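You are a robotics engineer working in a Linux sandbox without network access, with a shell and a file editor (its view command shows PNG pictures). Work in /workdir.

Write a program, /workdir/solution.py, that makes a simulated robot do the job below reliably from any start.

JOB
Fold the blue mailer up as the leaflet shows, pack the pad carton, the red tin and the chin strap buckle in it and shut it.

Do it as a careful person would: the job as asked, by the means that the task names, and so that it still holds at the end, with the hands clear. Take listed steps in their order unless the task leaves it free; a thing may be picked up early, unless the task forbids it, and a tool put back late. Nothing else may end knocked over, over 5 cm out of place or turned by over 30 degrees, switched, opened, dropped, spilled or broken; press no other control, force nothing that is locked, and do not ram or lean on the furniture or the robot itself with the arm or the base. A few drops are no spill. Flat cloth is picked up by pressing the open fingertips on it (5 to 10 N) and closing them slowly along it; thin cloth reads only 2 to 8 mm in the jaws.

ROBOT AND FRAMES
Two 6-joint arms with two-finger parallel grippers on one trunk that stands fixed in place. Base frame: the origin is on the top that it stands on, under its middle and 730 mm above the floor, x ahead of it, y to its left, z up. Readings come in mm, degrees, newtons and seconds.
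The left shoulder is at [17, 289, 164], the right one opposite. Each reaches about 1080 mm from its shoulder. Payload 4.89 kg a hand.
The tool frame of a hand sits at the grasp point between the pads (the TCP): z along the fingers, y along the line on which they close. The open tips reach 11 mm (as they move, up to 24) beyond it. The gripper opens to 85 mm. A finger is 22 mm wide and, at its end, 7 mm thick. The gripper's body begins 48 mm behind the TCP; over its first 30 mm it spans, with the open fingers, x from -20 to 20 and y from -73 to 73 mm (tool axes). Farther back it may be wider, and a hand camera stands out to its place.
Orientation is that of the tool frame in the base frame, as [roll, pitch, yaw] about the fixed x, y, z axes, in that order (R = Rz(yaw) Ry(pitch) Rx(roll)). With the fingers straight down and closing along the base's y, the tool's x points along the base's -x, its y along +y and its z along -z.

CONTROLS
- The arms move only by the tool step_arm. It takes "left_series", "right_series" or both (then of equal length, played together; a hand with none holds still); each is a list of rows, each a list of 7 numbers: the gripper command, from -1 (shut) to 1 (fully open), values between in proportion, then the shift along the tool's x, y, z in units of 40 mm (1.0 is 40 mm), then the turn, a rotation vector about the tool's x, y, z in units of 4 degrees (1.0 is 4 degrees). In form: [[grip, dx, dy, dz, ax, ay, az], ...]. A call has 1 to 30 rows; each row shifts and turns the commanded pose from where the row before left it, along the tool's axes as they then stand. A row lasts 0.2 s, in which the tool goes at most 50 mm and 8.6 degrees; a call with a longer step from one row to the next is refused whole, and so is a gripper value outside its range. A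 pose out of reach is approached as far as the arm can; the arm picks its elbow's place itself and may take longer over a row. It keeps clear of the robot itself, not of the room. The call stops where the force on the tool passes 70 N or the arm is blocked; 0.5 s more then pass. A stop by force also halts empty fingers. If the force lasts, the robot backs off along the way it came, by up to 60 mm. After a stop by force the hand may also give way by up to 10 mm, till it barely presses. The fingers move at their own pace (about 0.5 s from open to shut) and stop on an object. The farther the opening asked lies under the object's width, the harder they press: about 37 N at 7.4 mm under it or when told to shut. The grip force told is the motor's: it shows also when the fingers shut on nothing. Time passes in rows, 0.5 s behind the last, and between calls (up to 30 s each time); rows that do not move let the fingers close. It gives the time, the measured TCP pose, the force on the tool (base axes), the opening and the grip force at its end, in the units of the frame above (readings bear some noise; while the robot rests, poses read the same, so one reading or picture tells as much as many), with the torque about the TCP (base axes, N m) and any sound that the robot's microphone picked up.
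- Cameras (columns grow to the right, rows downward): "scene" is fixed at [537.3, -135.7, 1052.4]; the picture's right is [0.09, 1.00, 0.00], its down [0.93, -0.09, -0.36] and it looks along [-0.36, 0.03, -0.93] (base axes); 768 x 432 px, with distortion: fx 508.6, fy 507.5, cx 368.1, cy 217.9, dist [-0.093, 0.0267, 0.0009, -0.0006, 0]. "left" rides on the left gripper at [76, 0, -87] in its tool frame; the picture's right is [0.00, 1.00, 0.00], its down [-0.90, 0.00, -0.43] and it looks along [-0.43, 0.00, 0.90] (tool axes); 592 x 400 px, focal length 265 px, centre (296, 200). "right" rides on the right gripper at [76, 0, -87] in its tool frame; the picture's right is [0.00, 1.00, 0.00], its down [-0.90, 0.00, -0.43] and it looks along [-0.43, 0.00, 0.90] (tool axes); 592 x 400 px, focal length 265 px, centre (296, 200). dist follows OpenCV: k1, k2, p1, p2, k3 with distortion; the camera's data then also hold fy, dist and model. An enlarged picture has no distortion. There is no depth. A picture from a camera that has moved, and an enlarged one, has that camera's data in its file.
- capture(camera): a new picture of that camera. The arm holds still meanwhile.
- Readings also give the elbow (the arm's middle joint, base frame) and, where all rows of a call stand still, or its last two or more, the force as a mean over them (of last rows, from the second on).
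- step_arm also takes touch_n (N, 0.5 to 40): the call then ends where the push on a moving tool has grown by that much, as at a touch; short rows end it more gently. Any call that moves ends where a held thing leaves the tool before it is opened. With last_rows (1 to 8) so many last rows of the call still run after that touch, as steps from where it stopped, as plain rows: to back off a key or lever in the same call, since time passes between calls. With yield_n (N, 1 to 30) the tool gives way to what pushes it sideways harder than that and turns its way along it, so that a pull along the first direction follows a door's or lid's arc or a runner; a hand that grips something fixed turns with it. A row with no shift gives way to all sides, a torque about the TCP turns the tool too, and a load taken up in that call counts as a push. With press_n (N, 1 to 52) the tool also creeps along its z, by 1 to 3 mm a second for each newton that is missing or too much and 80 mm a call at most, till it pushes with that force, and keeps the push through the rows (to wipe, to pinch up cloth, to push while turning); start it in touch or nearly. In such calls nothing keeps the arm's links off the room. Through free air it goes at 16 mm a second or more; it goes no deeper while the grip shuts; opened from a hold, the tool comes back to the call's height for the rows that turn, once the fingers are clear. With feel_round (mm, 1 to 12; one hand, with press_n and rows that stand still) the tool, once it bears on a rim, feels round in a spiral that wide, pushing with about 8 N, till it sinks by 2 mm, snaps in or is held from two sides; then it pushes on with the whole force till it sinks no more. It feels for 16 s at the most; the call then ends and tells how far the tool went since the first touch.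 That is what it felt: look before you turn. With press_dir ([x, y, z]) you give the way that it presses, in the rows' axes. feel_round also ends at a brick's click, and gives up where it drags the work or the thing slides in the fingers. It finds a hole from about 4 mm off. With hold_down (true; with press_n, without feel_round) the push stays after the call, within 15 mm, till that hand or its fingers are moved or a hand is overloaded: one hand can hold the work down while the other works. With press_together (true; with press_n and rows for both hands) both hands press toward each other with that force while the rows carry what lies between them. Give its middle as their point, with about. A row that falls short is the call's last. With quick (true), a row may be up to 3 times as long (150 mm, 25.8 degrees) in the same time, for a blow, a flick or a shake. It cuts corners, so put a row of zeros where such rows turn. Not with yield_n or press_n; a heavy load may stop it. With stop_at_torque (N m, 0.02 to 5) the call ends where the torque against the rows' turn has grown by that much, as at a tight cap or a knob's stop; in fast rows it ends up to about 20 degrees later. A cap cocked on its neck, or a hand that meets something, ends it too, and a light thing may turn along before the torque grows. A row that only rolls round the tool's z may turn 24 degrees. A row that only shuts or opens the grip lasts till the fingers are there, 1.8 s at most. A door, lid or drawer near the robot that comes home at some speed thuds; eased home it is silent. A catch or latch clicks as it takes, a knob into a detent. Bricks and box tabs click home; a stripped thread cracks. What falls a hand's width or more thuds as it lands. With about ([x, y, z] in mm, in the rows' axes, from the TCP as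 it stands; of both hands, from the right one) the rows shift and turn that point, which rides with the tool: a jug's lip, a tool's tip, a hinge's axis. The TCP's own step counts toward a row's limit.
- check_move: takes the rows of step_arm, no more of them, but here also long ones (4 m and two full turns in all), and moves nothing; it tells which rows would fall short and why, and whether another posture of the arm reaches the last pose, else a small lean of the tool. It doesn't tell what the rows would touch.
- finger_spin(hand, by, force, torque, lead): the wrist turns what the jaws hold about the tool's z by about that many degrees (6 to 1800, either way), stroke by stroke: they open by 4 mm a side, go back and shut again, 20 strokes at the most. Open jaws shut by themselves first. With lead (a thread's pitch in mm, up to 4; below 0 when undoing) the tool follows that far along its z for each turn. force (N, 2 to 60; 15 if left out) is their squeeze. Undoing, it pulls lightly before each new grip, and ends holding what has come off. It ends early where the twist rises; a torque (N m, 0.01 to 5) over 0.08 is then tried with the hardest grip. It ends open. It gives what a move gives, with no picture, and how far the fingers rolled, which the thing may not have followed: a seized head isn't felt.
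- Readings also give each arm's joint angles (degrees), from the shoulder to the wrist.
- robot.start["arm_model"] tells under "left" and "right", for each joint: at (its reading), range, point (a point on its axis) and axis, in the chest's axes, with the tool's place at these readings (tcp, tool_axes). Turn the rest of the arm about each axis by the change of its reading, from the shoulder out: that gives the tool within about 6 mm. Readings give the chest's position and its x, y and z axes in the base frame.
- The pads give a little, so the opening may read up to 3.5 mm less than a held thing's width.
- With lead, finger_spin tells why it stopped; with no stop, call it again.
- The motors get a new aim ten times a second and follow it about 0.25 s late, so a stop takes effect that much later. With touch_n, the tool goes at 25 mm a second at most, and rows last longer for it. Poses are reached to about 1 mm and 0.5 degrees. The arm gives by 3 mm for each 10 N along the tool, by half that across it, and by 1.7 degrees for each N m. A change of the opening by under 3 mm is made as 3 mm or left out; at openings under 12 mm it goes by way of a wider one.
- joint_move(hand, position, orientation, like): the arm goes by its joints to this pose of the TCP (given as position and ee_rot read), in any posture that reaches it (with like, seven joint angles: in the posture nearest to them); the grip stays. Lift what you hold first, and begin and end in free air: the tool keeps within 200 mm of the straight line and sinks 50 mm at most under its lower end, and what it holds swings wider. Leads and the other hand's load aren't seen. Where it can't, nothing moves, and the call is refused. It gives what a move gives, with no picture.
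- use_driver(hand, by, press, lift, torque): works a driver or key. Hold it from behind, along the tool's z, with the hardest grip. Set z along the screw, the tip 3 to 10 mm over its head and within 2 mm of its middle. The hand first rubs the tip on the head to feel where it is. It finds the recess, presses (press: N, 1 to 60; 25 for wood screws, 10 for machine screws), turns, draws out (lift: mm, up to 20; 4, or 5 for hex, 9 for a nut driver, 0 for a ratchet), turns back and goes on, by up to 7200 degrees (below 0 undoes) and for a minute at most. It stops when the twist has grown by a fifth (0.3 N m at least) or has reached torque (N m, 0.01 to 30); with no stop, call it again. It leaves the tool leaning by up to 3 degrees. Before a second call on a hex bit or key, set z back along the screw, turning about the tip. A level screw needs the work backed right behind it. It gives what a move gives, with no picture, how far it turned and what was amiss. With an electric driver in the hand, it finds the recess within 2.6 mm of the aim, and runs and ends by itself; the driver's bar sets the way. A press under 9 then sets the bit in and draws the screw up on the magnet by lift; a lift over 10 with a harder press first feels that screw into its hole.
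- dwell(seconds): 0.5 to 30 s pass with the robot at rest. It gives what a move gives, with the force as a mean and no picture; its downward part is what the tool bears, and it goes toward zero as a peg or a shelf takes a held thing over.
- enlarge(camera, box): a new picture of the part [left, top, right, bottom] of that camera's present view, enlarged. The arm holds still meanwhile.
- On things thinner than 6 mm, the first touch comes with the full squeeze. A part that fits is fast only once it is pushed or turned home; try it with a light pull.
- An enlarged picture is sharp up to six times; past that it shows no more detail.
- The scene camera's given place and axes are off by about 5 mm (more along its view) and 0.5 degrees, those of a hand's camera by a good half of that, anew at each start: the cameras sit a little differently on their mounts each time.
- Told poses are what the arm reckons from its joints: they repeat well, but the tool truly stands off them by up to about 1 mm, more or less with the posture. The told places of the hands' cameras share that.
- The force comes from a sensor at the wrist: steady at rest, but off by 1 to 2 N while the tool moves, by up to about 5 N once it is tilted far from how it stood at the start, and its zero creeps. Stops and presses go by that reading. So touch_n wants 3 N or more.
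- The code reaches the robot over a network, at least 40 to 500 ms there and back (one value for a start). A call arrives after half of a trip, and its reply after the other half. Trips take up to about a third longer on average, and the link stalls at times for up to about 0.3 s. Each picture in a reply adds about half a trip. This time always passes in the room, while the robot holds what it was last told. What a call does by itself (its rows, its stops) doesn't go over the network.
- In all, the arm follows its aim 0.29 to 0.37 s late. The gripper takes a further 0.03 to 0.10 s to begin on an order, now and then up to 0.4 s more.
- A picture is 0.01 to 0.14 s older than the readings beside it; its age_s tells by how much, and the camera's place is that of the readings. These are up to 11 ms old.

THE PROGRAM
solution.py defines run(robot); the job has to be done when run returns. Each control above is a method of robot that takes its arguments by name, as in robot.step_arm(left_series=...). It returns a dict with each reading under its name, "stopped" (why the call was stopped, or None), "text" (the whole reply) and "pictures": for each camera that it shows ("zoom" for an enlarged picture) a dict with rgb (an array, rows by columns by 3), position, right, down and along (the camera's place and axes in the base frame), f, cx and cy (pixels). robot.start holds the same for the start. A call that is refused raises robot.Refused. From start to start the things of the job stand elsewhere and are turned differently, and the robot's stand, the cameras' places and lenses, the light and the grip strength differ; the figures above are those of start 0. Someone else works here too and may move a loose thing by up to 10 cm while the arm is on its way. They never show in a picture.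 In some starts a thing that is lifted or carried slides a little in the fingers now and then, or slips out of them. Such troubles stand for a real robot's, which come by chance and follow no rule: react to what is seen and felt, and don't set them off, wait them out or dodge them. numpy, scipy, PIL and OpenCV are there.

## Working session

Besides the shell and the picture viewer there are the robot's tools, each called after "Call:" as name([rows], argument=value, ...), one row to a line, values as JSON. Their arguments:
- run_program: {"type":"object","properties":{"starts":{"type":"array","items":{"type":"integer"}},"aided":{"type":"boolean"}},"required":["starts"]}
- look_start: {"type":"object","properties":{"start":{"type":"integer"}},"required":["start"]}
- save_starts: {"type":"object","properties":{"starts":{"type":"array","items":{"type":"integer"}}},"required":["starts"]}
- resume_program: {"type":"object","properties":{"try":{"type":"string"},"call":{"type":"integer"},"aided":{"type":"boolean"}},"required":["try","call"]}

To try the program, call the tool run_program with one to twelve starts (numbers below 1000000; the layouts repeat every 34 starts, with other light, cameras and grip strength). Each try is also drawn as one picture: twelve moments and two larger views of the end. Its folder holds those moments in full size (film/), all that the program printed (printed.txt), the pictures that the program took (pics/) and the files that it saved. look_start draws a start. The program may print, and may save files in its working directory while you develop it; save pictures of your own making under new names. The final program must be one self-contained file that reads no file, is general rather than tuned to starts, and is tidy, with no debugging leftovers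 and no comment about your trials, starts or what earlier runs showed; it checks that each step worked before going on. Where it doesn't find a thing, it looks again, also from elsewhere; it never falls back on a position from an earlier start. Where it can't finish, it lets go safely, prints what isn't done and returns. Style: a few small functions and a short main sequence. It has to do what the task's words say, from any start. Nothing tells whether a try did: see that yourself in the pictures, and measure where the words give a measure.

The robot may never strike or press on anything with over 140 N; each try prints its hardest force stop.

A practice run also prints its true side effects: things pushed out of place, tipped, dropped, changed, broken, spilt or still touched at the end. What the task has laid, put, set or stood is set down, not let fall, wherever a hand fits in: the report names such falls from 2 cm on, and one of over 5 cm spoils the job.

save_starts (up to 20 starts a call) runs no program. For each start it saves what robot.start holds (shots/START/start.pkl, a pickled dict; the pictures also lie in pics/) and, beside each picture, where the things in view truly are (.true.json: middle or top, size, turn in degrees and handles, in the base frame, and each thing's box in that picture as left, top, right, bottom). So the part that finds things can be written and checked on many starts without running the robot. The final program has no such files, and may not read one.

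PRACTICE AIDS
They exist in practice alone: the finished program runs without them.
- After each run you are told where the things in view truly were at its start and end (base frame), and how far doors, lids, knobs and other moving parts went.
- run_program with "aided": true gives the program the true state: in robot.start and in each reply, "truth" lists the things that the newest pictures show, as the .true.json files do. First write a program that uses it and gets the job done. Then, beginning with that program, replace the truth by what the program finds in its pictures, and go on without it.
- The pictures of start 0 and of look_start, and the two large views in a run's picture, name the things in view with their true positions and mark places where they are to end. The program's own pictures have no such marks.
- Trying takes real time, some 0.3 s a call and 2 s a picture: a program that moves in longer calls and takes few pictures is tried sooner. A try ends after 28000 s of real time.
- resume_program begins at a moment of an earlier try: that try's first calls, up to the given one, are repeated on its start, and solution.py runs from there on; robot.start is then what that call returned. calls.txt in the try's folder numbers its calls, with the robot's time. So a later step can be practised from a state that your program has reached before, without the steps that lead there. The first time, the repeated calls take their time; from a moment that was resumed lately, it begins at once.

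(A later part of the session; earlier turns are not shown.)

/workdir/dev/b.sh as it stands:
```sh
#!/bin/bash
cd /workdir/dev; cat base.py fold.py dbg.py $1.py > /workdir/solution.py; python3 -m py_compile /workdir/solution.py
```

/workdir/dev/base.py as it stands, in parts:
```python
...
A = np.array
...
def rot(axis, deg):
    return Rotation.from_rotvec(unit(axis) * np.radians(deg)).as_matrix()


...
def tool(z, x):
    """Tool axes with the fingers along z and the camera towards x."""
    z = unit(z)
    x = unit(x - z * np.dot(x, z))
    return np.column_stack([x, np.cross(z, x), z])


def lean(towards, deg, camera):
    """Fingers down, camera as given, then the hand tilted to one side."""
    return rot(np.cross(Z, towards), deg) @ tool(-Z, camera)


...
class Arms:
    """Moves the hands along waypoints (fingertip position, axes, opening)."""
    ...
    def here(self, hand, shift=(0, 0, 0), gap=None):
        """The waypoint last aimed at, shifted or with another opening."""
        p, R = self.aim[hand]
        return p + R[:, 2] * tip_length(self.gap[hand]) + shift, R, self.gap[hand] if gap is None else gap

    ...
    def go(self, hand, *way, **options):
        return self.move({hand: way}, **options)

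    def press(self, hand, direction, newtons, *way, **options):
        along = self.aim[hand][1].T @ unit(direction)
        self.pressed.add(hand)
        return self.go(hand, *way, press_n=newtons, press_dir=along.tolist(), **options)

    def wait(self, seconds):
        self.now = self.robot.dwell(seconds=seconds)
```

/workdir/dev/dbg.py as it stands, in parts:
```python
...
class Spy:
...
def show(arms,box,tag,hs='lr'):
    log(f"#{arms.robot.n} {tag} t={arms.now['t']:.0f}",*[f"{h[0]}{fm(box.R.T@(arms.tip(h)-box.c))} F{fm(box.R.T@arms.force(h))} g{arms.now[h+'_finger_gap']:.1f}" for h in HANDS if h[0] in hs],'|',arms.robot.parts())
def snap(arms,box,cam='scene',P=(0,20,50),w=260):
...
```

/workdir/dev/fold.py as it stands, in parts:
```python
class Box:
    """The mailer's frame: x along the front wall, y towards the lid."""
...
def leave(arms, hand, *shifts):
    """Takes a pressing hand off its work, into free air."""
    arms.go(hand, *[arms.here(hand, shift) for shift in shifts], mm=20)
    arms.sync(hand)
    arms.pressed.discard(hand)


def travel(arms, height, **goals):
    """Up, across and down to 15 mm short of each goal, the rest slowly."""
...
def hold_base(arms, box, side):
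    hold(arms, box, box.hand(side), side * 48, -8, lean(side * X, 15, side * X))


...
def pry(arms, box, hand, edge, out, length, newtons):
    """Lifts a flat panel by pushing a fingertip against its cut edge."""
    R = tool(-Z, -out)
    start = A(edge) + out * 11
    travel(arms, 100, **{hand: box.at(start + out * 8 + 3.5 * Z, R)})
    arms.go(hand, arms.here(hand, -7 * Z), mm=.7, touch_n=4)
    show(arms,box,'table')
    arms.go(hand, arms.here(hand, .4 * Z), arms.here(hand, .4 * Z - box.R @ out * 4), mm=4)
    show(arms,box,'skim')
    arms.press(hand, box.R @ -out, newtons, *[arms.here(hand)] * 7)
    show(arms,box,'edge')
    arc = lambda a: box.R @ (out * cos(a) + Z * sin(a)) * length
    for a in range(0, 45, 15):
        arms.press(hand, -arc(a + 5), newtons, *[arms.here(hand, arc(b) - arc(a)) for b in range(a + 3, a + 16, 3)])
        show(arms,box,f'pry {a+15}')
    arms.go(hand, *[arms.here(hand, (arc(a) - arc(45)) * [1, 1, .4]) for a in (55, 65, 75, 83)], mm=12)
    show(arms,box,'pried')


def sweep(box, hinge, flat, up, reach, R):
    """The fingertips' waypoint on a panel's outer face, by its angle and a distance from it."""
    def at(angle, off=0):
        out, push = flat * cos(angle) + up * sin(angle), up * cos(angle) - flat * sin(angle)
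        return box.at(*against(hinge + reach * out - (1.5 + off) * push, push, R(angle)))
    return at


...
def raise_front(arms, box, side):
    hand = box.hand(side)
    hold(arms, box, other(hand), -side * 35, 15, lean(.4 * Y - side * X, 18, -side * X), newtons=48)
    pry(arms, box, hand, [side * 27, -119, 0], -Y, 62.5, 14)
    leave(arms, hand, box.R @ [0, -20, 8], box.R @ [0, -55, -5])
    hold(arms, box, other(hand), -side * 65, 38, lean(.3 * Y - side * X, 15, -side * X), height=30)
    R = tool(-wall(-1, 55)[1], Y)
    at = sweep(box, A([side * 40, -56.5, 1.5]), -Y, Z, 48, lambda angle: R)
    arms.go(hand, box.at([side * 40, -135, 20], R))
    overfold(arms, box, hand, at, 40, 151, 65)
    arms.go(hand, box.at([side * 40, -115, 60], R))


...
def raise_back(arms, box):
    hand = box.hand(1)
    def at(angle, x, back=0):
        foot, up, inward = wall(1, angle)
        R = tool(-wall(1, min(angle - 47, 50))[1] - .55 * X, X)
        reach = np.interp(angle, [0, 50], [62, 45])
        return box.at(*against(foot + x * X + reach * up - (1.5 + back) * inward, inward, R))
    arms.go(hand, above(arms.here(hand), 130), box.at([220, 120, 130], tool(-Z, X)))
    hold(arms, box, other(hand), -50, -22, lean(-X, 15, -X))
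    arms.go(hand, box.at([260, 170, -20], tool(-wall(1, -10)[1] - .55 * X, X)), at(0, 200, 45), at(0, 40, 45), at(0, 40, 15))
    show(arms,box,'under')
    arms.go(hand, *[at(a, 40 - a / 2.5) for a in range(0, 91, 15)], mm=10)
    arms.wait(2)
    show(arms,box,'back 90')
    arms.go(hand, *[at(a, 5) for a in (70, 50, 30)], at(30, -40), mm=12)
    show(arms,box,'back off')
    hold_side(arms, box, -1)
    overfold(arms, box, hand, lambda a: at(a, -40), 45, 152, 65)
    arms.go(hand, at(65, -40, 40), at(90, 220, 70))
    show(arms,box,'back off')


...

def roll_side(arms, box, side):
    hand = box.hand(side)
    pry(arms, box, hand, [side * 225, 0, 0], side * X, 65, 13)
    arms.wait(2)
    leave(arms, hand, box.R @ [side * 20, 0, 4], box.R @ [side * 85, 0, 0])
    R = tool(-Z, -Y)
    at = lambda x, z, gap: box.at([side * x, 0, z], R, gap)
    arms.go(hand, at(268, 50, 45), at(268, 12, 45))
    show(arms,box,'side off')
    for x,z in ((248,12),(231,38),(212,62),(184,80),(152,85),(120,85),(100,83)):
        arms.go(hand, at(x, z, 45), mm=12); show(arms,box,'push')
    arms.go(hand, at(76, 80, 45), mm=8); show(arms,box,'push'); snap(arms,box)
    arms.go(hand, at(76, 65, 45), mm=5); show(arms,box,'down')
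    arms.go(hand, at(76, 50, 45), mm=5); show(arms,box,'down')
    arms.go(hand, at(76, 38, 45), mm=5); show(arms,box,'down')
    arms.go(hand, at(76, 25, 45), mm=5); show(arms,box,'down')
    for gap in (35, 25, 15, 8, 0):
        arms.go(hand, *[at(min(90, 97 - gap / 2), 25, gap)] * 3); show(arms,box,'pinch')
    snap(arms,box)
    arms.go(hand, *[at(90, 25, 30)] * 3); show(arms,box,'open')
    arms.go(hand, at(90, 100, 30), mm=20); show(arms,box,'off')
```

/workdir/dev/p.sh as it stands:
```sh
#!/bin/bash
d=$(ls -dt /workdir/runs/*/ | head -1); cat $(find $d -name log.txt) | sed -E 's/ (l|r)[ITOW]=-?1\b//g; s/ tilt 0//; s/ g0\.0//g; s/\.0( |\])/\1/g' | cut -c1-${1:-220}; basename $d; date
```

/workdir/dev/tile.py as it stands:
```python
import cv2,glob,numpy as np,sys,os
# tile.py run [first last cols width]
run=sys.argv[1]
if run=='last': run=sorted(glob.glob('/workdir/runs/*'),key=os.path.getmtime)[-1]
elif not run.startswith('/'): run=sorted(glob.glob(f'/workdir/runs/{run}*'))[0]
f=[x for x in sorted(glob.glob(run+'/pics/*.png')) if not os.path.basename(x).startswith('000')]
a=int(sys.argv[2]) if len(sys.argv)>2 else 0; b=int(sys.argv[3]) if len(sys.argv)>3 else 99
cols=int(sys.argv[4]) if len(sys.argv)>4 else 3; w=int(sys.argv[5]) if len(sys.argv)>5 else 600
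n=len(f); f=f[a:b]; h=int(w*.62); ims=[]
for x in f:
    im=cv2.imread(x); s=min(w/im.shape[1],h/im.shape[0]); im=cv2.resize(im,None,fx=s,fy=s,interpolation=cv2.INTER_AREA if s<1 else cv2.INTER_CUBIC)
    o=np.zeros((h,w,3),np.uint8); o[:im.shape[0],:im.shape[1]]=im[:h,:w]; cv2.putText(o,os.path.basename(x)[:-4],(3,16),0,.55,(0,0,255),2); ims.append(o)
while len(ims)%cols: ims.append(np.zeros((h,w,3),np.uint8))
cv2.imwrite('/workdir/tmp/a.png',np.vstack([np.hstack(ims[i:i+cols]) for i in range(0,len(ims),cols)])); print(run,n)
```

```bash
cd /workdir; dev/p.sh | sed -E 's/ r\[[^|]*\|/ |/; s/ rBE=82//; s/ rFE=84//'
```

```text
#3 table t=242 l[-244.2 0.6 -0.2] F[-0.6 -0.8 0.8] | M[271 -62 2] -72 B=82 F=84
#4 skim t=243 l[-240.4 0.9 -0.2] F[-1.3 -0.1 0.5] | M[271 -62 2] -72 B=82 F=84
#5 edge t=245 l[-234.8 0.1 0.2] F[-12.9 -2.3 3.5] | M[271 -62 2] -72 B=82 F=84
#6 pry 15 t=247 l[-232.6 0.1 16] F[-10.9 -1.5 0.8] | M[271 -62 2] -72 B=82 F=84 lI=7 lT=7
#7 pry 30 t=249 l[-226.4 0.3 32.8] F[-11.1 -1.7 3.5] | M[271 -62 2] -72 B=82 F=84 lI=16 lT=14
#8 pry 45 t=250 l[-214.3 0.4 47.3] F[-9.2 -0.6 5.2] | M[271 -62 2] -72 B=82 F=84 lBE=82 lI=36 lT=13
#9 pried t=252 l[-172.8 0.2 61.2] F[-1.9 -5.1 21] | M[271 -62 2] -72 B=82 F=84 lBE=82 lFE=84 lI=92
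#12 side off t=260 l[-268.1 -0.5 11.7] F[-0.7 -0.7 0.1] g44.7 | M[271 -62 2] -72 B=82 F=84 lI=49
#13 push t=261 l[-247.9 -0 10.6] F[-1.4 -0.7 0.3] g44.7 | M[271 -62 2] -72 B=82 F=84 lI=49
#14 push t=262 l[-231.4 -0.6 37] F[-1.1 -0.5 -0.4] g44.7 | M[271 -62 2] -72 B=82 F=84 lI=55 lO=2 lT=2
#15 push t=264 l[-212.3 -0.1 60.8] F[-0.7 0.5 -0.3] g44.7 | M[271 -62 2] -72 B=82 F=84 lBE=82 lI=49
#16 push t=265 l[-184.4 0.6 79.1] F[-1.6 -0.4 0.5] g44.7 | M[271 -62 2] -72 B=82 F=84 lBE=82 lI=49
#17 push t=266 l[-151.8 0.3 84.2] F[-0.6 -0.5 -0.5] g44.7 | M[271 -62 2] -72 B=82 F=84 lBE=82 lFE=84 lI=49
#18 push t=268 l[-120.2 0.1 84] F[-1.4 0 0.2] g44.7 | M[271 -62 2] -72 B=82 F=84 lBE=82 lFE=84 lI=49
#19 push t=269 l[-100 0.6 81.4] F[-2.4 -1.2 -0.2] g44.7 | M[271 -62 2] -72 B=82 F=84 lBE=82 lFE=84 lI=49
#20 push t=270 l[-75.8 0.4 78.7] F[-0.9 -0.2 -0.8] g44.7 | M[271 -62 2] -72 B=82 F=84 lBE=82 lFE=84
#22 snap M[271 -62 2] -72 B=82 F=84 lBE=82 lFE=84
#23 down t=272 l[-75.8 0.3 64] F[-1.4 -0.3 0.5] g44.7 | M[271 -62 2] -72 B=82 F=84 lBE=82 lFE=84
#24 down t=274 l[-75.8 0.2 49] F[-0.8 -0.9 0.3] g44.7 | M[271 -62 2] -72 B=82 F=84 lBE=82 lFE=84
#25 down t=275 l[-75.7 -0.6 37.9] F[-1.6 -4.6 2.8] g44.7 | M[271 -62 2] -72 B=82 F=84 lBE=82 lFE=84 lI=49
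#26 down t=276 l[-76.5 -0.9 25.1] F[-2.4 -7.7 4.2] g45.3 | M[273 -62 2] -73 B=89 F=84 lBE=80 lFE=84 lI=49
#27 pinch t=278 l[-80 -0.4 23.9] F[-1 -3.9 1.7] g35.1 | M[273 -62 2] -73 B=89 F=84 lBE=81 lFE=84 lI=49
#28 pinch t=279 l[-84.5 -0.2 24.4] F[-0.5 -2.2 1.6] g25.2 | M[274 -62 2] -74 B=88 F=84 lBE=81 lFE=84 lI=49
#29 pinch t=280 l[-89.8 -0.2 24.2] F[-1 -2.7 0.7] g15.3 | M[274 -62 2] -74 B=88 F=84 lBE=81 lFE=84 lI=49
#30 pinch t=282 l[-89.8 -0.5 24.6] F[-0.4 -2.4 0.9] g8.7 | M[274 -62 2] -74 B=88 F=84 lBE=84 lFE=86 lI=49
#31 pinch t=283 l[-90.8 -0.5 24.5] F[-2.4 -3.7 3.4] g3.3 | M[274 -61 2] -74 B=88 F=84 lBE=88 lFE=89 lI=49
#32 snap M[274 -61 2] -74 B=88 F=84 lBE=88 lFE=89 lI=49
#33 open t=286 l[-90.3 0.3 24.5] F[-0.4 -0.1 0.1] g30 | M[274 -61 2] -74 B=82 F=84 lBE=82 lFE=84 lI=49
#34 off t=287 l[-90.5 0.4 99.6] F[-0.8 0.7 -0.7] g30 | M[274 -61 2] -74 B=82 F=84 lBE=82 lFE=84
#35 snap M[274 -61 2] -74 B=82 F=84 lBE=82 lFE=84
#36 snap M[274 -61 2] -74 B=82 F=84 lBE=82 lFE=84
027_start0
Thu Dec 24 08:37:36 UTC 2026
```

```bash
cd /workdir; python3 - <<'EOF'
s=open('dev/fold.py').read()
s=s.replace("for a in range(0, 45, 15):\n        arms.press(hand, -arc","for a in range(0, 75, 15):\n        arms.press(hand, -arc")
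s=s.replace("""        show(arms,box,f'pry {a+15}')
    arms.go(hand, *[arms.here(hand, (arc(a) - arc(45)) * [1, 1, .4]) for a in (55, 65, 75, 83)], mm=12)
""","")
a=s.index('    arms.wait(2)\n    leave(arms, hand, box.R @ [side * 20'); b=s.index("    arms.go(hand, at(76, 80, 45), mm=8)")
s=s[:a]+'''    leave(arms, hand, box.R @ [side * 20, 0, 6], box.R @ [side * 70, 0, 0])
    shut = lambda x, z: box.at([side * (x + 11), 0, z], tool(-Z, -side * X))
    arms.go(hand, shut(240, 12)); show(arms,box,'low')
    for p in ((208, 14), (192, 35), (170, 60), (142, 78), (112, 85), (80, 85)):
        arms.go(hand, shut(*p), mm=12); show(arms,box,'raise')
    arms.go(hand, shut(190, 85))
    R = tool(-Z, -Y)
    at = lambda x, z, gap: box.at([side * x, 0, z], R, gap)
    arms.go(hand, at(225, 85, 45))
    show(arms,box,'side off')
    arms.go(hand, at(120, 85, 45), mm=15); show(arms,box,'push')
'''+s[b:]
open('dev/fold.py','w').write(s)
EOF
dev/b.sh e7
```

```text
(no output)
```

Call:
resume_program(try="025_start0", call=92, aided=true)

```text
start 0: the program ran to its end; ended at 306 s after 39 calls; force stops 0; side effects: spares box is still touched; picture: runs/028_start0/film.png
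truly, at the start (base frame, mm): blue mailer middle [175.0, -87.0, 2.0], turned 60.0 degrees; pad carton middle [214.0, -429.0, 9.0], turned 128.0 degrees; blue mailer inside top [171.0, -85.0, 3.0], turned 60.0 degrees; red tin middle [255.0, 253.0, 9.0], turned 139.0 degrees; chin strap buckle middle [161.0, 295.0, 8.0], turned -29.0 degrees; vice screw bar middle [380.0, 428.0, 216.0], turned to -0.0 degrees (shut 0.0, open 200.0); blue mailer right inner wall middle [272.0, 81.0, 2.0], turned to 0.0 degrees (shut 90.0, open 0.0); blue mailer right front ear middle [307.0, -31.0, 2.0], turned to -0.0 degrees (shut 90.0, open 0.0); blue mailer right wall top middle [255.0, 51.0, 2.0], turned to 0.0 degrees (shut 90.0, open 0.0); vice jaw middle [380.0, 502.0, 240.0], slid to -0.0 (shut 0.0, open 80.0); blue mailer right outer wall middle [237.0, 21.0, 2.0], turned to -0.0 degrees (shut 90.0, open 0.0)
truly, at the end (base frame, mm): blue mailer middle [272.0, -62.0, 2.0], turned -72.0 degrees; pad carton middle [214.0, -429.0, 9.0], turned 128.0 degrees; blue mailer inside top [275.0, -61.0, 3.0], turned -72.0 degrees; red tin middle [255.0, 253.0, 9.0], turned 139.0 degrees; chin strap buckle middle [161.0, 295.0, 8.0], turned -29.0 degrees; blue mailer right front ear middle [266.0, -161.0, 34.0], turned to 84.1 degrees (shut 90.0, open 0.0); blue mailer left inner wall middle [239.0, 38.0, 69.0], turned to 64.6 degrees (shut 90.0, open 0.0); blue mailer right back ear middle [335.0, -140.0, 35.0], turned to 82.2 degrees (shut 90.0, open 0.0); blue mailer right outer wall middle [310.0, -181.0, 2.0], turned to 0.1 degrees (shut 90.0, open 0.0); blue mailer left lid wing middle [309.0, 60.0, 119.0], turned to 0.9 degrees (shut 90.0, open 0.0); blue mailer front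 wall middle [214.0, -81.0, 32.0], turned to 83.0 degrees (shut 90.0, open 0.0); blue mailer left wall top middle [231.0, 65.0, 54.0], turned to 41.1 degrees (shut 90.0, open 0.0); blue mailer back wall middle [330.0, -43.0, 33.0], turned to 81.6 degrees (shut 90.0, open 0.0); blue mailer left front ear middle [209.0, 15.0, 35.0], turned to 84.2 degrees (shut 90.0, open 0.0); blue mailer left back ear middle [278.0, 38.0, 35.0], turned to 82.0 degrees (shut 90.0, open 0.0); blue mailer left outer wall middle [237.0, 46.0, 26.0], turned to 50.5 degrees (shut 90.0, open 0.0)
truly, parts that move: vice screw bar turns from 0 (shut) to 200 (open) degrees: -0 at the start, -0 to -0 on the way, -0 at the end; blue mailer right inner wall turns from 90 (shut) to 0 (open) degrees: 0 at the start, 0 to 0 on the way, -0 at the end; blue mailer right front ear turns from 90 (shut) to 0 (open) degrees: -0 at the start, -0 to 84.2 on the way, 84.1 at the end; blue mailer right wall top turns from 90 (shut) to 0 (open) degrees: 0 at the start, 0 to 0 on the way, -0 at the end; vice jaw slides from 0 (shut) to 80 (open) mm: -0 at the start, -0 to -0 on the way, -0 at the end; blue mailer right outer wall turns from 90 (shut) to 0 (open) degrees: -0 at the start, -0 to 0.1 on the way, 0.1 at the end; blue mailer right back ear turns from 90 (shut) to 0 (open) degrees: 82.3 at the start, 82.2 to 82.3 on the way, 82.2 at the end; blue mailer front wall turns from 90 (shut) to 0 (open) degrees: 84.4 at the start, 83 to 84.4 on the way, 83 at the end
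```

```bash
cd /workdir; dev/p.sh | sed -E 's/ r\[[^|]*\|/ |/; s/ rBE=82//; s/ rFE=84//'
```

```text
#3 table t=242 l[-244.2 0.6 -0.2] F[-0.6 -0.8 0.8] | M[271 -62 2] -72 B=82 F=84
#4 skim t=243 l[-240.4 0.9 -0.2] F[-1.3 -0.1 0.5] | M[271 -62 2] -72 B=82 F=84
#5 edge t=245 l[-234.8 0.1 0.2] F[-12.9 -2.3 3.5] | M[271 -62 2] -72 B=82 F=84
#10 pried t=254 l[-181.6 0.2 61.8] F[-3.9 -3.8 7.4] | M[271 -62 2] -72 B=82 F=84 lBE=82 lFE=84 lI=78 lT=6
#12 low t=257 l[-251.8 -0.9 12.3] F[-1.2 -0.8 -0.2] | M[271 -62 2] -72 B=82 F=84 lI=37
#13 raise t=258 l[-219.2 -0.3 14.5] F[-2.7 -0.5 -0.1] | M[271 -62 2] -72 B=82 F=84 lBE=82 lFE=84 lI=42 lT=2
#14 raise t=260 l[-203.6 -0.5 35.6] F[-1.3 -0.2 -0.1] | M[271 -62 2] -72 B=82 F=84 lBE=82 lFE=84 lI=51 lO=6 lT=4
#15 raise t=261 l[-181.1 -0.1 60.4] F[-1.5 -1.1 -0.6] | M[271 -62 2] -72 B=82 F=84 lBE=82 lFE=84 lI=63 lO=12 lT=8
#16 raise t=262 l[-153.9 0.4 78.3] F[-3.1 -0.2 -0.1] | M[271 -62 2] -72 B=82 F=84 lBE=82 lFE=84 lI=71 lO=26 lT=10
#17 raise t=264 l[-123.5 0.1 85.1] F[-2.9 -0.6 0.5] | M[271 -62 2] -72 B=82 F=84 lBE=82 lFE=84 lI=79 lO=42 lT=11
#18 raise t=265 l[-91.2 0.3 85.4] F[-1.8 -0.7 1] | M[271 -62 2] -72 B=81 F=84 lBE=83 lFE=85 lI=82 lO=63 lT=11
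#20 side off t=269 l[-225.3 0.1 85.7] F[-0.3 -1 -0.8] g44.7 | M[271 -62 2] -72 B=81 F=84 lI=43 lO=27
#21 push t=272 l[-121 0 85.1] F[-2 0.2 1.3] g44.7 | M[271 -62 2] -72 B=81 F=84 lBE=82 lFE=84 lI=88 lO=49 lT=10
#22 push t=274 l[-76.5 0.1 80.2] F[-2 -0.8 0.3] g44.7 | M[271 -62 2] -72 B=80 F=84 lBE=86 lFE=87 lI=87 lO=74 lT=9
#24 snap M[271 -62 2] -72 B=80 F=84 lBE=86 lFE=87 lI=87 lO=74 lT=9
#25 down t=275 l[-76.8 0.2 67.9] F[-2.2 -1.2 8] g45.3 | M[271 -62 2] -72 B=80 F=84 lBE=85 lFE=86 lI=103 lO=72 lT=11
#26 down t=277 l[-77.2 -0.1 53.4] F[-3.6 -2.9 7.2] g48.9 | M[271 -62 2] -72 B=82 F=83 lBE=99 lFE=101 lI=104 lO=92 lT=17
#27 down t=279 l[-77.4 0.2 49] F[-10.9 -2.7 26.4] g51.6 | M[271 -62 2] -72 B=82 F=83 lBE=105 lFE=106 lI=104 lO=92 lT=21
#28 down t=281 l[-76.2 0.3 29.4] F[-0.7 -1.5 10.3] g51.3 | M[272 -62 2] -72 B=82 F=83 lBE=90 lFE=90 lI=99 lO=90 lT=47
#29 pinch t=282 l[-79.9 0.5 29.4] F[-1.7 1.3 8.2] g39.9 | M[272 -62 2] -72 B=82 F=83 lBE=90 lFE=90 lI=95 lO=90 lT=62
#30 pinch t=283 l[-82.9 0.3 29.4] F[3.2 -1.5 8.8] g35.1 | M[272 -62 2] -72 B=82 F=83 lBE=89 lFE=89 lI=100 lO=89 lT=66
#31 pinch t=285 l[-86.3 0.3 29.8] F[7 -1.2 5.4] g35.1 | M[272 -62 2] -72 B=82 F=83 lBE=89 lFE=89 lI=104 lO=89 lT=66
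#32 pinch t=291 l[-89.3 0.2 28.6] F[1 -0.5 5.9] g35.1 | M[272 -62 2] -72 B=82 F=83 lBE=90 lFE=90 lI=109 lO=90 lT=68
#33 pinch t=297 l[-89.3 0.2 28.5] F[0.9 -0.1 5.9] g35.1 | M[272 -62 2] -72 B=82 F=83 lBE=90 lFE=90 lI=108 lO=90 lT=70
#34 snap M[272 -62 2] -72 B=82 F=83 lBE=90 lFE=90 lI=108 lO=90 lT=70
#35 open t=304 l[-89.5 0.3 28] F[0.5 0.6 5.7] g35.7 | M[272 -62 2] -72 B=82 F=83 lBE=89 lFE=89 lI=102 lO=89 lT=71
  STOP 36 stopped in row 3 (left hand): the held thing left the tool; the commanded pose is now the measured one
#37 off t=306 l[-90.6 0.1 100] F[-0.5 -0.8 -0.3] g29.1 | M[272 -62 2] -72 B=82 F=83 lBE=82 lFE=84 lI=65 lO=50 lT=41
#38 snap M[272 -62 2] -72 B=82 F=83 lBE=82 lFE=84 lI=65 lO=50 lT=41
#39 snap M[272 -62 2] -72 B=82 F=83 lBE=82 lFE=84 lI=65 lO=50 lT=41
028_start0
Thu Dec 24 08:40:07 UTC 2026
```

```bash
cd /workdir; python3 dev/tile.py last 0 4 2 640
```

```text
/workdir/runs/028_start0 5
```

View /workdir/tmp/a.png

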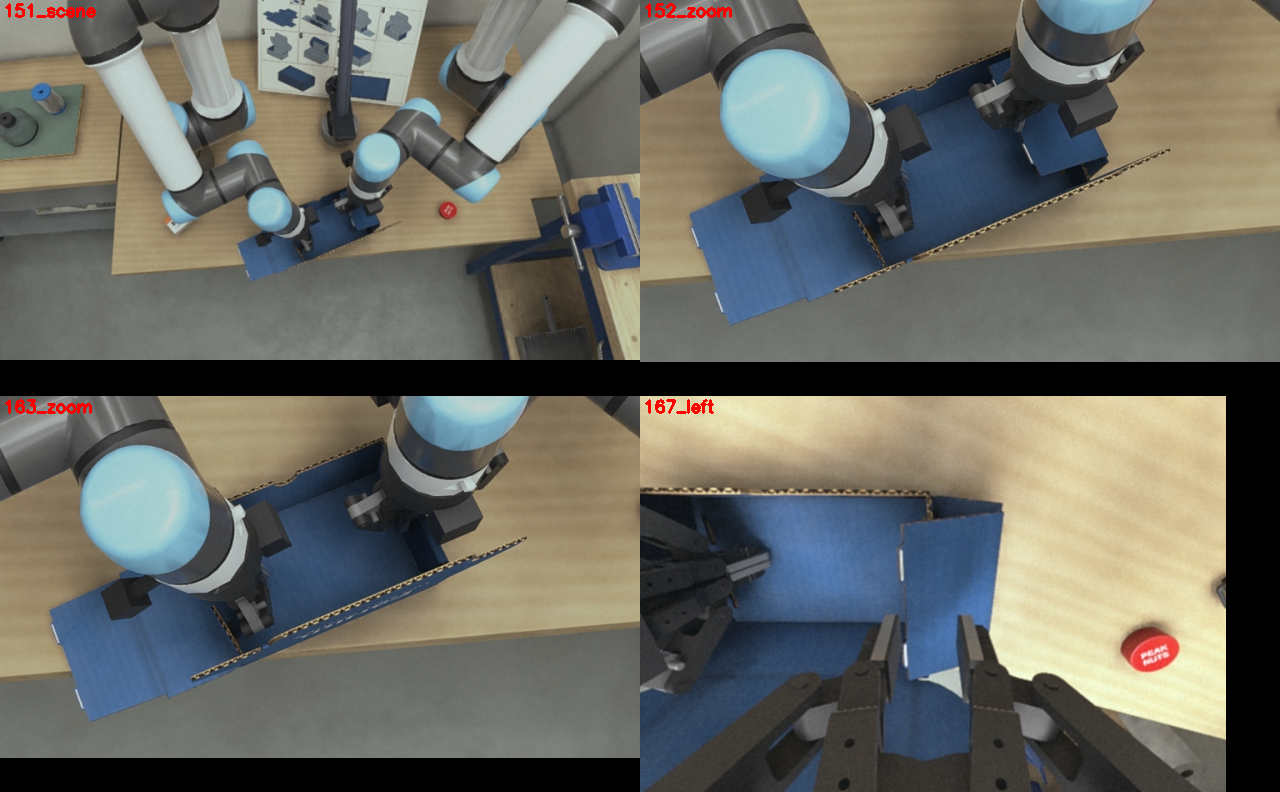

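```bash
cd /workdir; grep -n "" runs/028_start0/calls.txt | sed -n 110,114p; cat > dev/e7.py <<'EOF'
def run(robot):
    robot=Spy(robot); arms=Arms(robot); box=Box((271,-62),-72); hand='left'; side=-1
    arms.pressed={'right'}
    def at(x, z, gap, tilt=0):
        R = lean(side * X, tilt, -Y)
        outward = R[:, 1] * np.sign(R[0, 1]) * side
        return box.at(A([side * x, 0, z]) - outward * gap / 2, R, gap)
    S=lambda t: show(arms,box,t+f" f{arms.now[hand+'_finger_force']:.0f}",'l')
    arms.go(hand, at(240, 57, 45, 25)); S('out')
    for x in (150,125,110,97): arms.go(hand, at(x, 57, 45, 25), mm=12); S('in')
    arms.go(hand, at(96.5, 55, 45, 12), mm=5, deg=3); S('turn')
    arms.go(hand, at(96, 52, 45, 0), mm=5, deg=3); S('turn')
    arms.go(hand, at(96, 40, 45), mm=4); S('down')
    for gap in (35, 25, 17, 10):
        arms.go(hand, at(95.5, 40, gap), at(95.5, 40, gap)); S('pinch')
    arms.go(hand, (at(95.5, 40, 10)[0],at(95.5, 40, 10)[1],0)); S('shut')
    arms.press(hand, -Z, 30, *[arms.here(hand)] * 3); S('press')
    snap(arms,box,'left')
    arms.go(hand, arms.here(hand,gap=30)); S('open')
    arms.go(hand, arms.here(hand,60*Z)); S('off'); snap(arms,box); snap(arms,box,'left')
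EOF
dev/b.sh e7
```

```text
110:110 264.9 s step_arm
111:111 266.2 s step_arm
112:112 269.4 s step_arm
113:113 271.6 s step_arm
114:114 273.5 s step_arm
```

Call:
resume_program(try="028_start0", call=112, aided=true)

```text
start 0: the program crashed; ended at 271 s after 1 calls; force stops 0; side effects: spares box is still touched; picture: runs/029_start0/film.png
truly, at the start (base frame, mm): blue mailer middle [175.0, -87.0, 2.0], turned 60.0 degrees; pad carton middle [214.0, -429.0, 9.0], turned 128.0 degrees; blue mailer inside top [171.0, -85.0, 3.0], turned 60.0 degrees; red tin middle [255.0, 253.0, 9.0], turned 139.0 degrees; chin strap buckle middle [161.0, 295.0, 8.0], turned -29.0 degrees; vice screw bar middle [380.0, 428.0, 216.0], turned to -0.0 degrees (shut 0.0, open 200.0); blue mailer right inner wall middle [272.0, 81.0, 2.0], turned to 0.0 degrees (shut 90.0, open 0.0); blue mailer right front ear middle [307.0, -31.0, 2.0], turned to -0.0 degrees (shut 90.0, open 0.0); blue mailer right wall top middle [255.0, 51.0, 2.0], turned to 0.0 degrees (shut 90.0, open 0.0); vice jaw middle [380.0, 502.0, 240.0], slid to -0.0 (shut 0.0, open 80.0); blue mailer right outer wall middle [237.0, 21.0, 2.0], turned to -0.0 degrees (shut 90.0, open 0.0)
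truly, at the end (base frame, mm): blue mailer middle [271.0, -62.0, 2.0], turned -72.0 degrees; pad carton middle [214.0, -429.0, 9.0], turned 128.0 degrees; blue mailer inside top [275.0, -61.0, 3.0], turned -72.0 degrees; red tin middle [255.0, 253.0, 9.0], turned 139.0 degrees; chin strap buckle middle [161.0, 295.0, 8.0], turned -29.0 degrees; blue mailer right front ear middle [267.0, -161.0, 34.0], turned to 84.2 degrees (shut 90.0, open 0.0); blue mailer right back ear middle [335.0, -140.0, 35.0], turned to 82.2 degrees (shut 90.0, open 0.0); blue mailer left inner wall middle [221.0, 95.0, 63.0], turned to 42.9 degrees (shut 90.0, open 0.0); blue mailer right outer wall middle [310.0, -181.0, 2.0], turned to 0.1 degrees (shut 90.0, open 0.0); blue mailer front wall middle [215.0, -80.0, 33.0], turned to 84.2 degrees (shut 90.0, open 0.0); blue mailer back wall middle [330.0, -43.0, 33.0], turned to 81.0 degrees (shut 90.0, open 0.0); blue mailer left wall top middle [225.0, 83.0, 32.0], turned to 1.3 degrees (shut 90.0, open 0.0); blue mailer right wall top middle [320.0, -214.0, 2.0], turned to -0.0 degrees (shut 90.0, open 0.0); blue mailer left outer wall middle [234.0, 54.0, 16.0], turned to 27.1 degrees (shut 90.0, open 0.0); blue mailer right lid wing middle [375.0, -140.0, 118.0], turned to 0.2 degrees (shut 90.0, open 0.0); blue mailer lid middle [342.0, -39.0, 118.0], turned to 0.3 degrees (shut 90.0, open 0.0)
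truly, parts that move: vice screw bar turns from 0 (shut) to 200 (open) degrees: -0 at the start, -0 to -0 on the way, -0 at the end; blue mailer right inner wall turns from 90 (shut) to 0 (open) degrees: 0 at the start, 0 to 0 on the way, -0 at the end; blue mailer right front ear turns from 90 (shut) to 0 (open) degrees: -0 at the start, -0 to 84.2 on the way, 84.2 at the end; blue mailer right wall top turns from 90 (shut) to 0 (open) degrees: 0 at the start, 0 to 0 on the way, -0 at the end; vice jaw slides from 0 (shut) to 80 (open) mm: -0 at the start, -0 to -0 on the way, -0 at the end; blue mailer right outer wall turns from 90 (shut) to 0 (open) degrees: -0 at the start, -0 to 0.1 on the way, 0.1 at the end; blue mailer right back ear turns from 90 (shut) to 0 (open) degrees: 82.3 at the start, 82.2 to 82.3 on the way, 82.2 at the end; blue mailer front wall turns from 90 (shut) to 0 (open) degrees: 84.4 at the start, 84.2 to 84.4 on the way, 84.2 at the end
Traceback (most recent call last):
  File "solution.py", line 420, in run
    arms.go(hand, at(240, 57, 45, 25)); S('out')
    ~~~~~~~^^^^^^^^^^^^^^^^^^^^^^^^^^^
  File "solution.py", line 142, in go
    return self.move({hand: way}, **options)
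           ~~~~~~~~~^^^^^^^^^^^^^^^^^^^^^^^^
  File "solution.py", line 138, in move
    raise Failed(stopped)
<run_path>.Failed: a pose is out of reach
```

```bash
cd /workdir; dev/p.sh | sed -E 's/ r\[[^|]*\|/ |/; s/ rBE=82//; s/ rFE=84//'
```

```text
  NOTE 1 left hand out of reach, approached as far as the arm can: row 4 (row 4: the arm would meet the robot's body; short by 5 mm and 5 degrees)
029_start0
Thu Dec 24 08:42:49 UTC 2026
```

```bash
cd /workdir; python3 - <<'EOF'
s=open('dev/e7.py').read()
s=s.replace("""    arms.go(hand, at(240, 57, 45, 25)); S('out')
    for x in (150,125,110,97): arms.go(hand, at(x, 57, 45, 25), mm=12); S('in')
""","""    arms.go(hand, at(247, 78, 45, 0)); S('out')
    arms.go(hand, at(195, 70, 45, 8),mm=15); S('in')
    for x in (150,125,110,97): arms.go(hand, at(x, 57, 45, 22), mm=12); S('in')
""")
open('dev/e7.py','w').write(s)
EOF
dev/b.sh e7; NOTF=1 python3 dev/dry.py 0
```

```text
start 0 t 24 calls 20
```

Call:
resume_program(try="028_start0", call=112, aided=true)

```text
start 0: the program ran to its end; ended at 295 s after 22 calls; force stops 0; side effects: spares box is still touched; picture: runs/030_start0/film.png
truly, at the start (base frame, mm): blue mailer middle [175.0, -87.0, 2.0], turned 60.0 degrees; pad carton middle [214.0, -429.0, 9.0], turned 128.0 degrees; blue mailer inside top [171.0, -85.0, 3.0], turned 60.0 degrees; red tin middle [255.0, 253.0, 9.0], turned 139.0 degrees; chin strap buckle middle [161.0, 295.0, 8.0], turned -29.0 degrees; vice screw bar middle [380.0, 428.0, 216.0], turned to -0.0 degrees (shut 0.0, open 200.0); blue mailer right inner wall middle [272.0, 81.0, 2.0], turned to 0.0 degrees (shut 90.0, open 0.0); blue mailer right front ear middle [307.0, -31.0, 2.0], turned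 to -0.0 degrees (shut 90.0, open 0.0); blue mailer right wall top middle [255.0, 51.0, 2.0], turned to 0.0 degrees (shut 90.0, open 0.0); vice jaw middle [380.0, 502.0, 240.0], slid to -0.0 (shut 0.0, open 80.0); blue mailer right outer wall middle [237.0, 21.0, 2.0], turned to -0.0 degrees (shut 90.0, open 0.0)
truly, at the end (base frame, mm): blue mailer middle [271.0, -62.0, 2.0], turned -72.0 degrees; pad carton middle [214.0, -429.0, 9.0], turned 128.0 degrees; blue mailer inside top [275.0, -61.0, 3.0], turned -72.0 degrees; red tin middle [255.0, 253.0, 9.0], turned 139.0 degrees; chin strap buckle middle [161.0, 295.0, 8.0], turned -29.0 degrees; blue mailer left inner wall middle [239.0, 38.0, 70.0], turned to 75.2 degrees (shut 90.0, open 0.0); blue mailer right front ear middle [266.0, -161.0, 34.0], turned to 84.2 degrees (shut 90.0, open 0.0); blue mailer right back ear middle [335.0, -139.0, 35.0], turned to 82.2 degrees (shut 90.0, open 0.0); blue mailer left wall top middle [231.0, 65.0, 54.0], turned to 28.8 degrees (shut 90.0, open 0.0); blue mailer right outer wall middle [310.0, -181.0, 2.0], turned to 0.1 degrees (shut 90.0, open 0.0); blue mailer front wall middle [214.0, -80.0, 33.0], turned to 83.4 degrees (shut 90.0, open 0.0); blue mailer left lid wing middle [310.0, 61.0, 118.0], turned to 0.9 degrees (shut 90.0, open 0.0); blue mailer left front ear middle [210.0, 15.0, 34.0], turned to 84.2 degrees (shut 90.0, open 0.0); blue mailer left back ear middle [278.0, 38.0, 35.0], turned to 82.0 degrees (shut 90.0, open 0.0); blue mailer left outer wall middle [237.0, 46.0, 26.0], turned to 51.6 degrees (shut 90.0, open 0.0); blue mailer back wall middle [330.0, -43.0, 33.0], turned to 80.8 degrees (shut 90.0, open 0.0)
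truly, parts that move: vice screw bar turns from 0 (shut) to 200 (open) degrees: -0 at the start, -0 to -0 on the way, -0 at the end; blue mailer right inner wall turns from 90 (shut) to 0 (open) degrees: 0 at the start, 0 to 0 on the way, 0 at the end; blue mailer right front ear turns from 90 (shut) to 0 (open) degrees: -0 at the start, -0 to 84.2 on the way, 84.2 at the end; blue mailer right wall top turns from 90 (shut) to 0 (open) degrees: 0 at the start, 0 to 0 on the way, -0 at the end; vice jaw slides from 0 (shut) to 80 (open) mm: -0 at the start, -0 to -0 on the way, -0 at the end; blue mailer right outer wall turns from 90 (shut) to 0 (open) degrees: -0 at the start, -0 to 0.1 on the way, 0.1 at the end; blue mailer right back ear turns from 90 (shut) to 0 (open) degrees: 82.2 at the start, 82.2 to 82.2 on the way, 82.2 at the end; blue mailer left inner wall turns from 90 (shut) to 0 (open) degrees: 42.9 at the start, 42.9 to 131.7 on the way, 75.2 at the end
```

```bash
cd /workdir; dev/p.sh | sed -E 's/ r\[[^|]*\|/ |/; s/ rBE=82//; s/ rFE=84//'
```

```text
#1 out f0 t=270 l[-224.5 -0.6 77.3] F[-0.8 -0.2 -0.6] g44.7 | M[271 -62 2] -72 B=81 F=84 lI=43 lO=27
#2 in f0 t=272 l[-173.1 -0.5 72.9] F[-2.2 -0.2 0.5] g44.7 | M[271 -62 2] -72 B=81 F=84 lFE=84 lI=60 lO=38 lT=5
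#3 in f0 t=274 l[-130 -0.1 65.4] F[-2.8 -0.3 1.6] g44.7 | M[271 -62 2] -72 B=81 F=84 lBE=82 lFE=84 lI=85 lO=57 lT=10
#4 in f0 t=275 l[-104.4 -0.1 64] F[-2.4 -1.1 1.7] g44.7 | M[271 -62 2] -72 B=80 F=84 lBE=86 lFE=87 lI=88 lO=76 lT=10
#5 in f0 t=276 l[-89.8 -0.5 64.8] F[-1.8 -0.8 0.2] g44.7 | M[271 -62 2] -72 B=80 F=84 lBE=89 lFE=89 lI=80 lO=88 lT=9
#6 in f0 t=277 l[-76.4 0.1 64.8] F[-2 -1.1 0.6] g44.7 | M[271 -62 2] -72 B=80 F=83 lBE=90 lFE=90 lI=79 lO=90 lT=8
#7 turn f0 t=279 l[-75.2 -0.1 58.6] F[-1.3 0.1 1.4] g44.7 | M[271 -62 2] -72 B=80 F=83 lBE=90 lFE=90 lI=92 lO=90 lT=10
#8 turn f0 t=280 l[-74 -0.3 51.5] F[-1.3 -0.1 1.5] g44.7 | M[271 -62 2] -72 B=80 F=83 lBE=90 lFE=90 lI=107 lO=90 lT=10
#9 down f0 t=282 l[-73.9 -0.2 39.1] F[-0.7 0 1.2] g44.7 | M[271 -62 2] -72 B=80 F=83 lBE=89 lFE=89 lI=120 lO=89 lT=9
#10 pinch f1 t=283 l[-77.6 0.3 38.8] F[1.1 -0.8 0.1] g35.1 | M[271 -62 2] -72 B=80 F=83 lBE=89 lFE=89 lI=127 lO=89 lT=9
  STOP 11 stopped in row 2 (left hand): the held thing left the tool; the commanded pose is now the measured one
#12 pinch f3 t=286 l[-82.2 -0.1 40] F[4.7 -0.1 0.3] g25.5 | M[271 -62 2] -72 B=80 F=83 lBE=90 lFE=90 lI=132 lO=90 lT=13
#13 pinch f11 t=287 l[-84.7 0.1 40.1] F[11.5 0.4 -1.1] g19.5 | M[271 -62 2] -72 B=80 F=83 lBE=90 lFE=90 lI=129 lO=90 lT=25
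#14 pinch f9 t=288 l[-88.2 0.1 40] F[9.9 -0.7 -1.1] g12.9 | M[271 -62 2] -72 B=80 F=83 lBE=90 lFE=90 lI=124 lO=90 lT=46
#15 shut f35 t=290 l[-90.1 0.1 39.3] F[6.1 0 -1.2] g9.3 | M[271 -62 2] -72 B=80 F=83 lBE=90 lFE=90 lI=123 lO=90 lT=56
#16 press f35 t=292 l[-90.1 0.1 39.1] F[-3.1 -1.5 28] g8.7 | M[271 -62 2] -72 B=81 F=83 lBE=90 lFE=90 lI=121 lO=90 lT=58
#17 snap M[271 -62 2] -72 B=81 F=83 lBE=90 lFE=90 lI=121 lO=90 lT=58
#18 open f0 t=293 l[-91 -0.6 27.7] F[0.1 -0.6 0.3] g30 | M[271 -62 2] -72 B=81 F=83 lBE=90 lFE=90 lI=119 lO=90 lT=45
#19 off f0 t=294 l[-91 -0.1 88] F[-1.7 -0.6 -0.6] g30 | M[271 -62 2] -72 B=81 F=83 lBE=82 lFE=84 lI=75 lO=52 lT=29
#21 snap M[271 -62 2] -72 B=81 F=83 lBE=82 lFE=84 lI=75 lO=52 lT=29
#22 snap M[271 -62 2] -72 B=81 F=83 lBE=82 lFE=84 lI=75 lO=52 lT=29
030_start0
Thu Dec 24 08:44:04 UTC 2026
```

```bash
cd /workdir; python3 - <<'EOF'
s=open('dev/fold.py').read()
a=s.index('def pry'); b=s.index('def sweep')
s=s[:a]+'''def pry(arms, box, hand, point, push, arm, newtons, R):
    """Lifts a flat panel by a fingertip pushed against its cut edge; arm leads from the crease to it."""
    start = A(point) - push * 11
    travel(arms, 100, **{hand: box.at(start - push * 8 + 3.5 * Z, R)})
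    arms.go(hand, arms.here(hand, -7 * Z), mm=.7, touch_n=4)
    arms.go(hand, arms.here(hand, .4 * Z), arms.here(hand, .4 * Z + box.R @ push * 4), mm=4)
    arms.press(hand, box.R @ push, newtons, *[arms.here(hand)] * 7)
    show(arms,box,'edge')
    turn = lambda a: box.R @ rot(np.cross(arm, Z), a)
    for a in range(0, 75, 15):
        way = [arms.here(hand, (turn(b) - turn(a)) @ arm) for b in range(a + 3, a + 16, 3)]
        arms.press(hand, turn(a + 5) @ push, newtons, *way)
        show(arms,box,'pry')


'''+s[b:]
s=s.replace("pry(arms, box, hand, [side * 27, -119, 0], -Y, 62.5, 14)","pry(arms, box, hand, [side * 27, -119, 0], Y, -62.5 * Y, 14, tool(-Z, Y))")
s=s.replace("side * 48, -8, lean(side * X, 15, side * X))","side * 45, -8, lean(side * X, 15, side * X), newtons=46)")
a=s.index('def roll_side')
s=s[:a]+'''def roll_side(arms, box, side):
    hand = box.hand(side)
    S=lambda t: show(arms,box,t+f" f{arms.now[hand+'_finger_force']:.0f}",hand[0])
    pry(arms, box, hand, [side * 195, -52.5, 0], Y, side * 102 * X, 6, tool(-Z, -Y))
    leave(arms, hand, box.R @ [side * 5, -20, 0], box.R @ [side * 110, -25, -20])
    def at(x, z, gap, tilt=0):
        """The waypoint by the inner edge of the outer fingertip."""
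        R = lean(side * X, tilt, -Y)
        return box.at(A([side * x, 0, z]) - R[:, 1] * np.sign(R[0, 1]) * side * gap / 2, R, gap)
    arms.go(hand, (at(275, 58, 45)[0] - box.R[:, 1] * 70, *at(275, 58, 45)[1:]), at(275, 58, 45)); S('out')
    for p in ((226, 74, 45, 4), (192, 77, 45, 12), (150, 64, 45, 22), (135, 63, 45, 22), (120, 61, 45, 22), (108, 59, 45, 22), (97, 57, 45, 22)):
        arms.go(hand, at(*p), mm=12); S('in')
    arms.go(hand, at(96.5, 55, 45, 12), mm=5, deg=3); S('turn')
    arms.go(hand, at(96, 52, 45, 0), mm=5, deg=3); S('turn')
    arms.go(hand, at(96, 40, 45), mm=4); S('down')
    for gap in (35, 25, 17, 10):
        arms.go(hand, at(95.5, 40, gap), at(95.5, 40, gap)); S('pinch')
    arms.go(hand, arms.here(hand, gap=0)); S('shut')
    arms.press(hand, -Z, 30, *[arms.here(hand)] * 3); S('press')
    arms.go(hand, arms.here(hand,10*Z,gap=30)); S('open')
    arms.go(hand, arms.here(hand,60*Z)); S('off')
'''
open('dev/fold.py','w').write(s)
EOF
cat > dev/e7.py <<'EOF'
def run(robot):
    robot=Spy(robot); arms=Arms(robot); box=Box((271,-62),-72)
    arms.press('right',-Z,46,*[arms.here('right')]*3,hold_down=True)
    roll_side(arms,box,-1)
    snap(arms,box); snap(arms,box,'left')
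EOF
dev/b.sh e7;  NOTF=1 python3 dev/dry.py 0
```

```text
start 0 t 49 calls 33
```

Call:
resume_program(try="025_start0", call=92, aided=true)

```text
start 0: the program ran to its end; ended at 280 s after 34 calls; force stops 0; side effects: spares box is still touched; picture: runs/031_start0/film.png
truly, at the start (base frame, mm): blue mailer middle [175.0, -87.0, 2.0], turned 60.0 degrees; pad carton middle [214.0, -429.0, 9.0], turned 128.0 degrees; blue mailer inside top [171.0, -85.0, 3.0], turned 60.0 degrees; red tin middle [255.0, 253.0, 9.0], turned 139.0 degrees; chin strap buckle middle [161.0, 295.0, 8.0], turned -29.0 degrees; vice screw bar middle [380.0, 428.0, 216.0], turned to -0.0 degrees (shut 0.0, open 200.0); blue mailer right inner wall middle [272.0, 81.0, 2.0], turned to 0.0 degrees (shut 90.0, open 0.0); blue mailer right front ear middle [307.0, -31.0, 2.0], turned to -0.0 degrees (shut 90.0, open 0.0); blue mailer right wall top middle [255.0, 51.0, 2.0], turned to 0.0 degrees (shut 90.0, open 0.0); vice jaw middle [380.0, 502.0, 240.0], slid to -0.0 (shut 0.0, open 80.0); blue mailer right outer wall middle [237.0, 21.0, 2.0], turned to -0.0 degrees (shut 90.0, open 0.0)
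truly, at the end (base frame, mm): blue mailer middle [272.0, -62.0, 2.0], turned -73.0 degrees; pad carton middle [214.0, -429.0, 9.0], turned 128.0 degrees; blue mailer inside top [276.0, -61.0, 3.0], turned -73.0 degrees; red tin middle [255.0, 253.0, 9.0], turned 139.0 degrees; chin strap buckle middle [161.0, 295.0, 8.0], turned -29.0 degrees; blue mailer right front ear middle [267.0, -160.0, 34.0], turned to 84.2 degrees (shut 90.0, open 0.0); blue mailer right back ear middle [335.0, -140.0, 35.0], turned to 82.2 degrees (shut 90.0, open 0.0); blue mailer right outer wall middle [310.0, -181.0, 2.0], turned to 0.1 degrees (shut 90.0, open 0.0); blue mailer front wall middle [215.0, -80.0, 33.0], turned to 84.4 degrees (shut 90.0, open 0.0); blue mailer left lid wing middle [312.0, 61.0, 118.0], turned to 1.0 degrees (shut 90.0, open 0.0); blue mailer back wall middle [331.0, -44.0, 33.0], turned to 81.0 degrees (shut 90.0, open 0.0); blue mailer left front ear middle [212.0, 16.0, 34.0], turned to 84.2 degrees (shut 90.0, open 0.0); blue mailer left back ear middle [279.0, 41.0, 35.0], turned to 76.4 degrees (shut 90.0, open 0.0); blue mailer right wall top middle [320.0, -214.0, 2.0], turned to -0.0 degrees (shut 90.0, open 0.0); blue mailer lid middle [344.0, -40.0, 118.0], turned to 0.3 degrees (shut 90.0, open 0.0); blue mailer left outer wall middle [235.0, 57.0, 2.0], turned to 1.1 degrees (shut 90.0, open 0.0)
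truly, parts that move: vice screw bar turns from 0 (shut) to 200 (open) degrees: -0 at the start, -0 to -0 on the way, -0 at the end; blue mailer right inner wall turns from 90 (shut) to 0 (open) degrees: 0 at the start, 0 to 0 on the way, -0 at the end; blue mailer right front ear turns from 90 (shut) to 0 (open) degrees: -0 at the start, -0 to 84.2 on the way, 84.2 at the end; blue mailer right wall top turns from 90 (shut) to 0 (open) degrees: 0 at the start, 0 to 0 on the way, -0 at the end; vice jaw slides from 0 (shut) to 80 (open) mm: -0 at the start, -0 to -0 on the way, -0 at the end; blue mailer right outer wall turns from 90 (shut) to 0 (open) degrees: -0 at the start, -0 to 0.1 on the way, 0.1 at the end; blue mailer right back ear turns from 90 (shut) to 0 (open) degrees: 82.3 at the start, 82.2 to 82.3 on the way, 82.2 at the end; blue mailer front wall turns from 90 (shut) to 0 (open) degrees: 84.4 at the start, 83.8 to 86.9 on the way, 84.4 at the end
```

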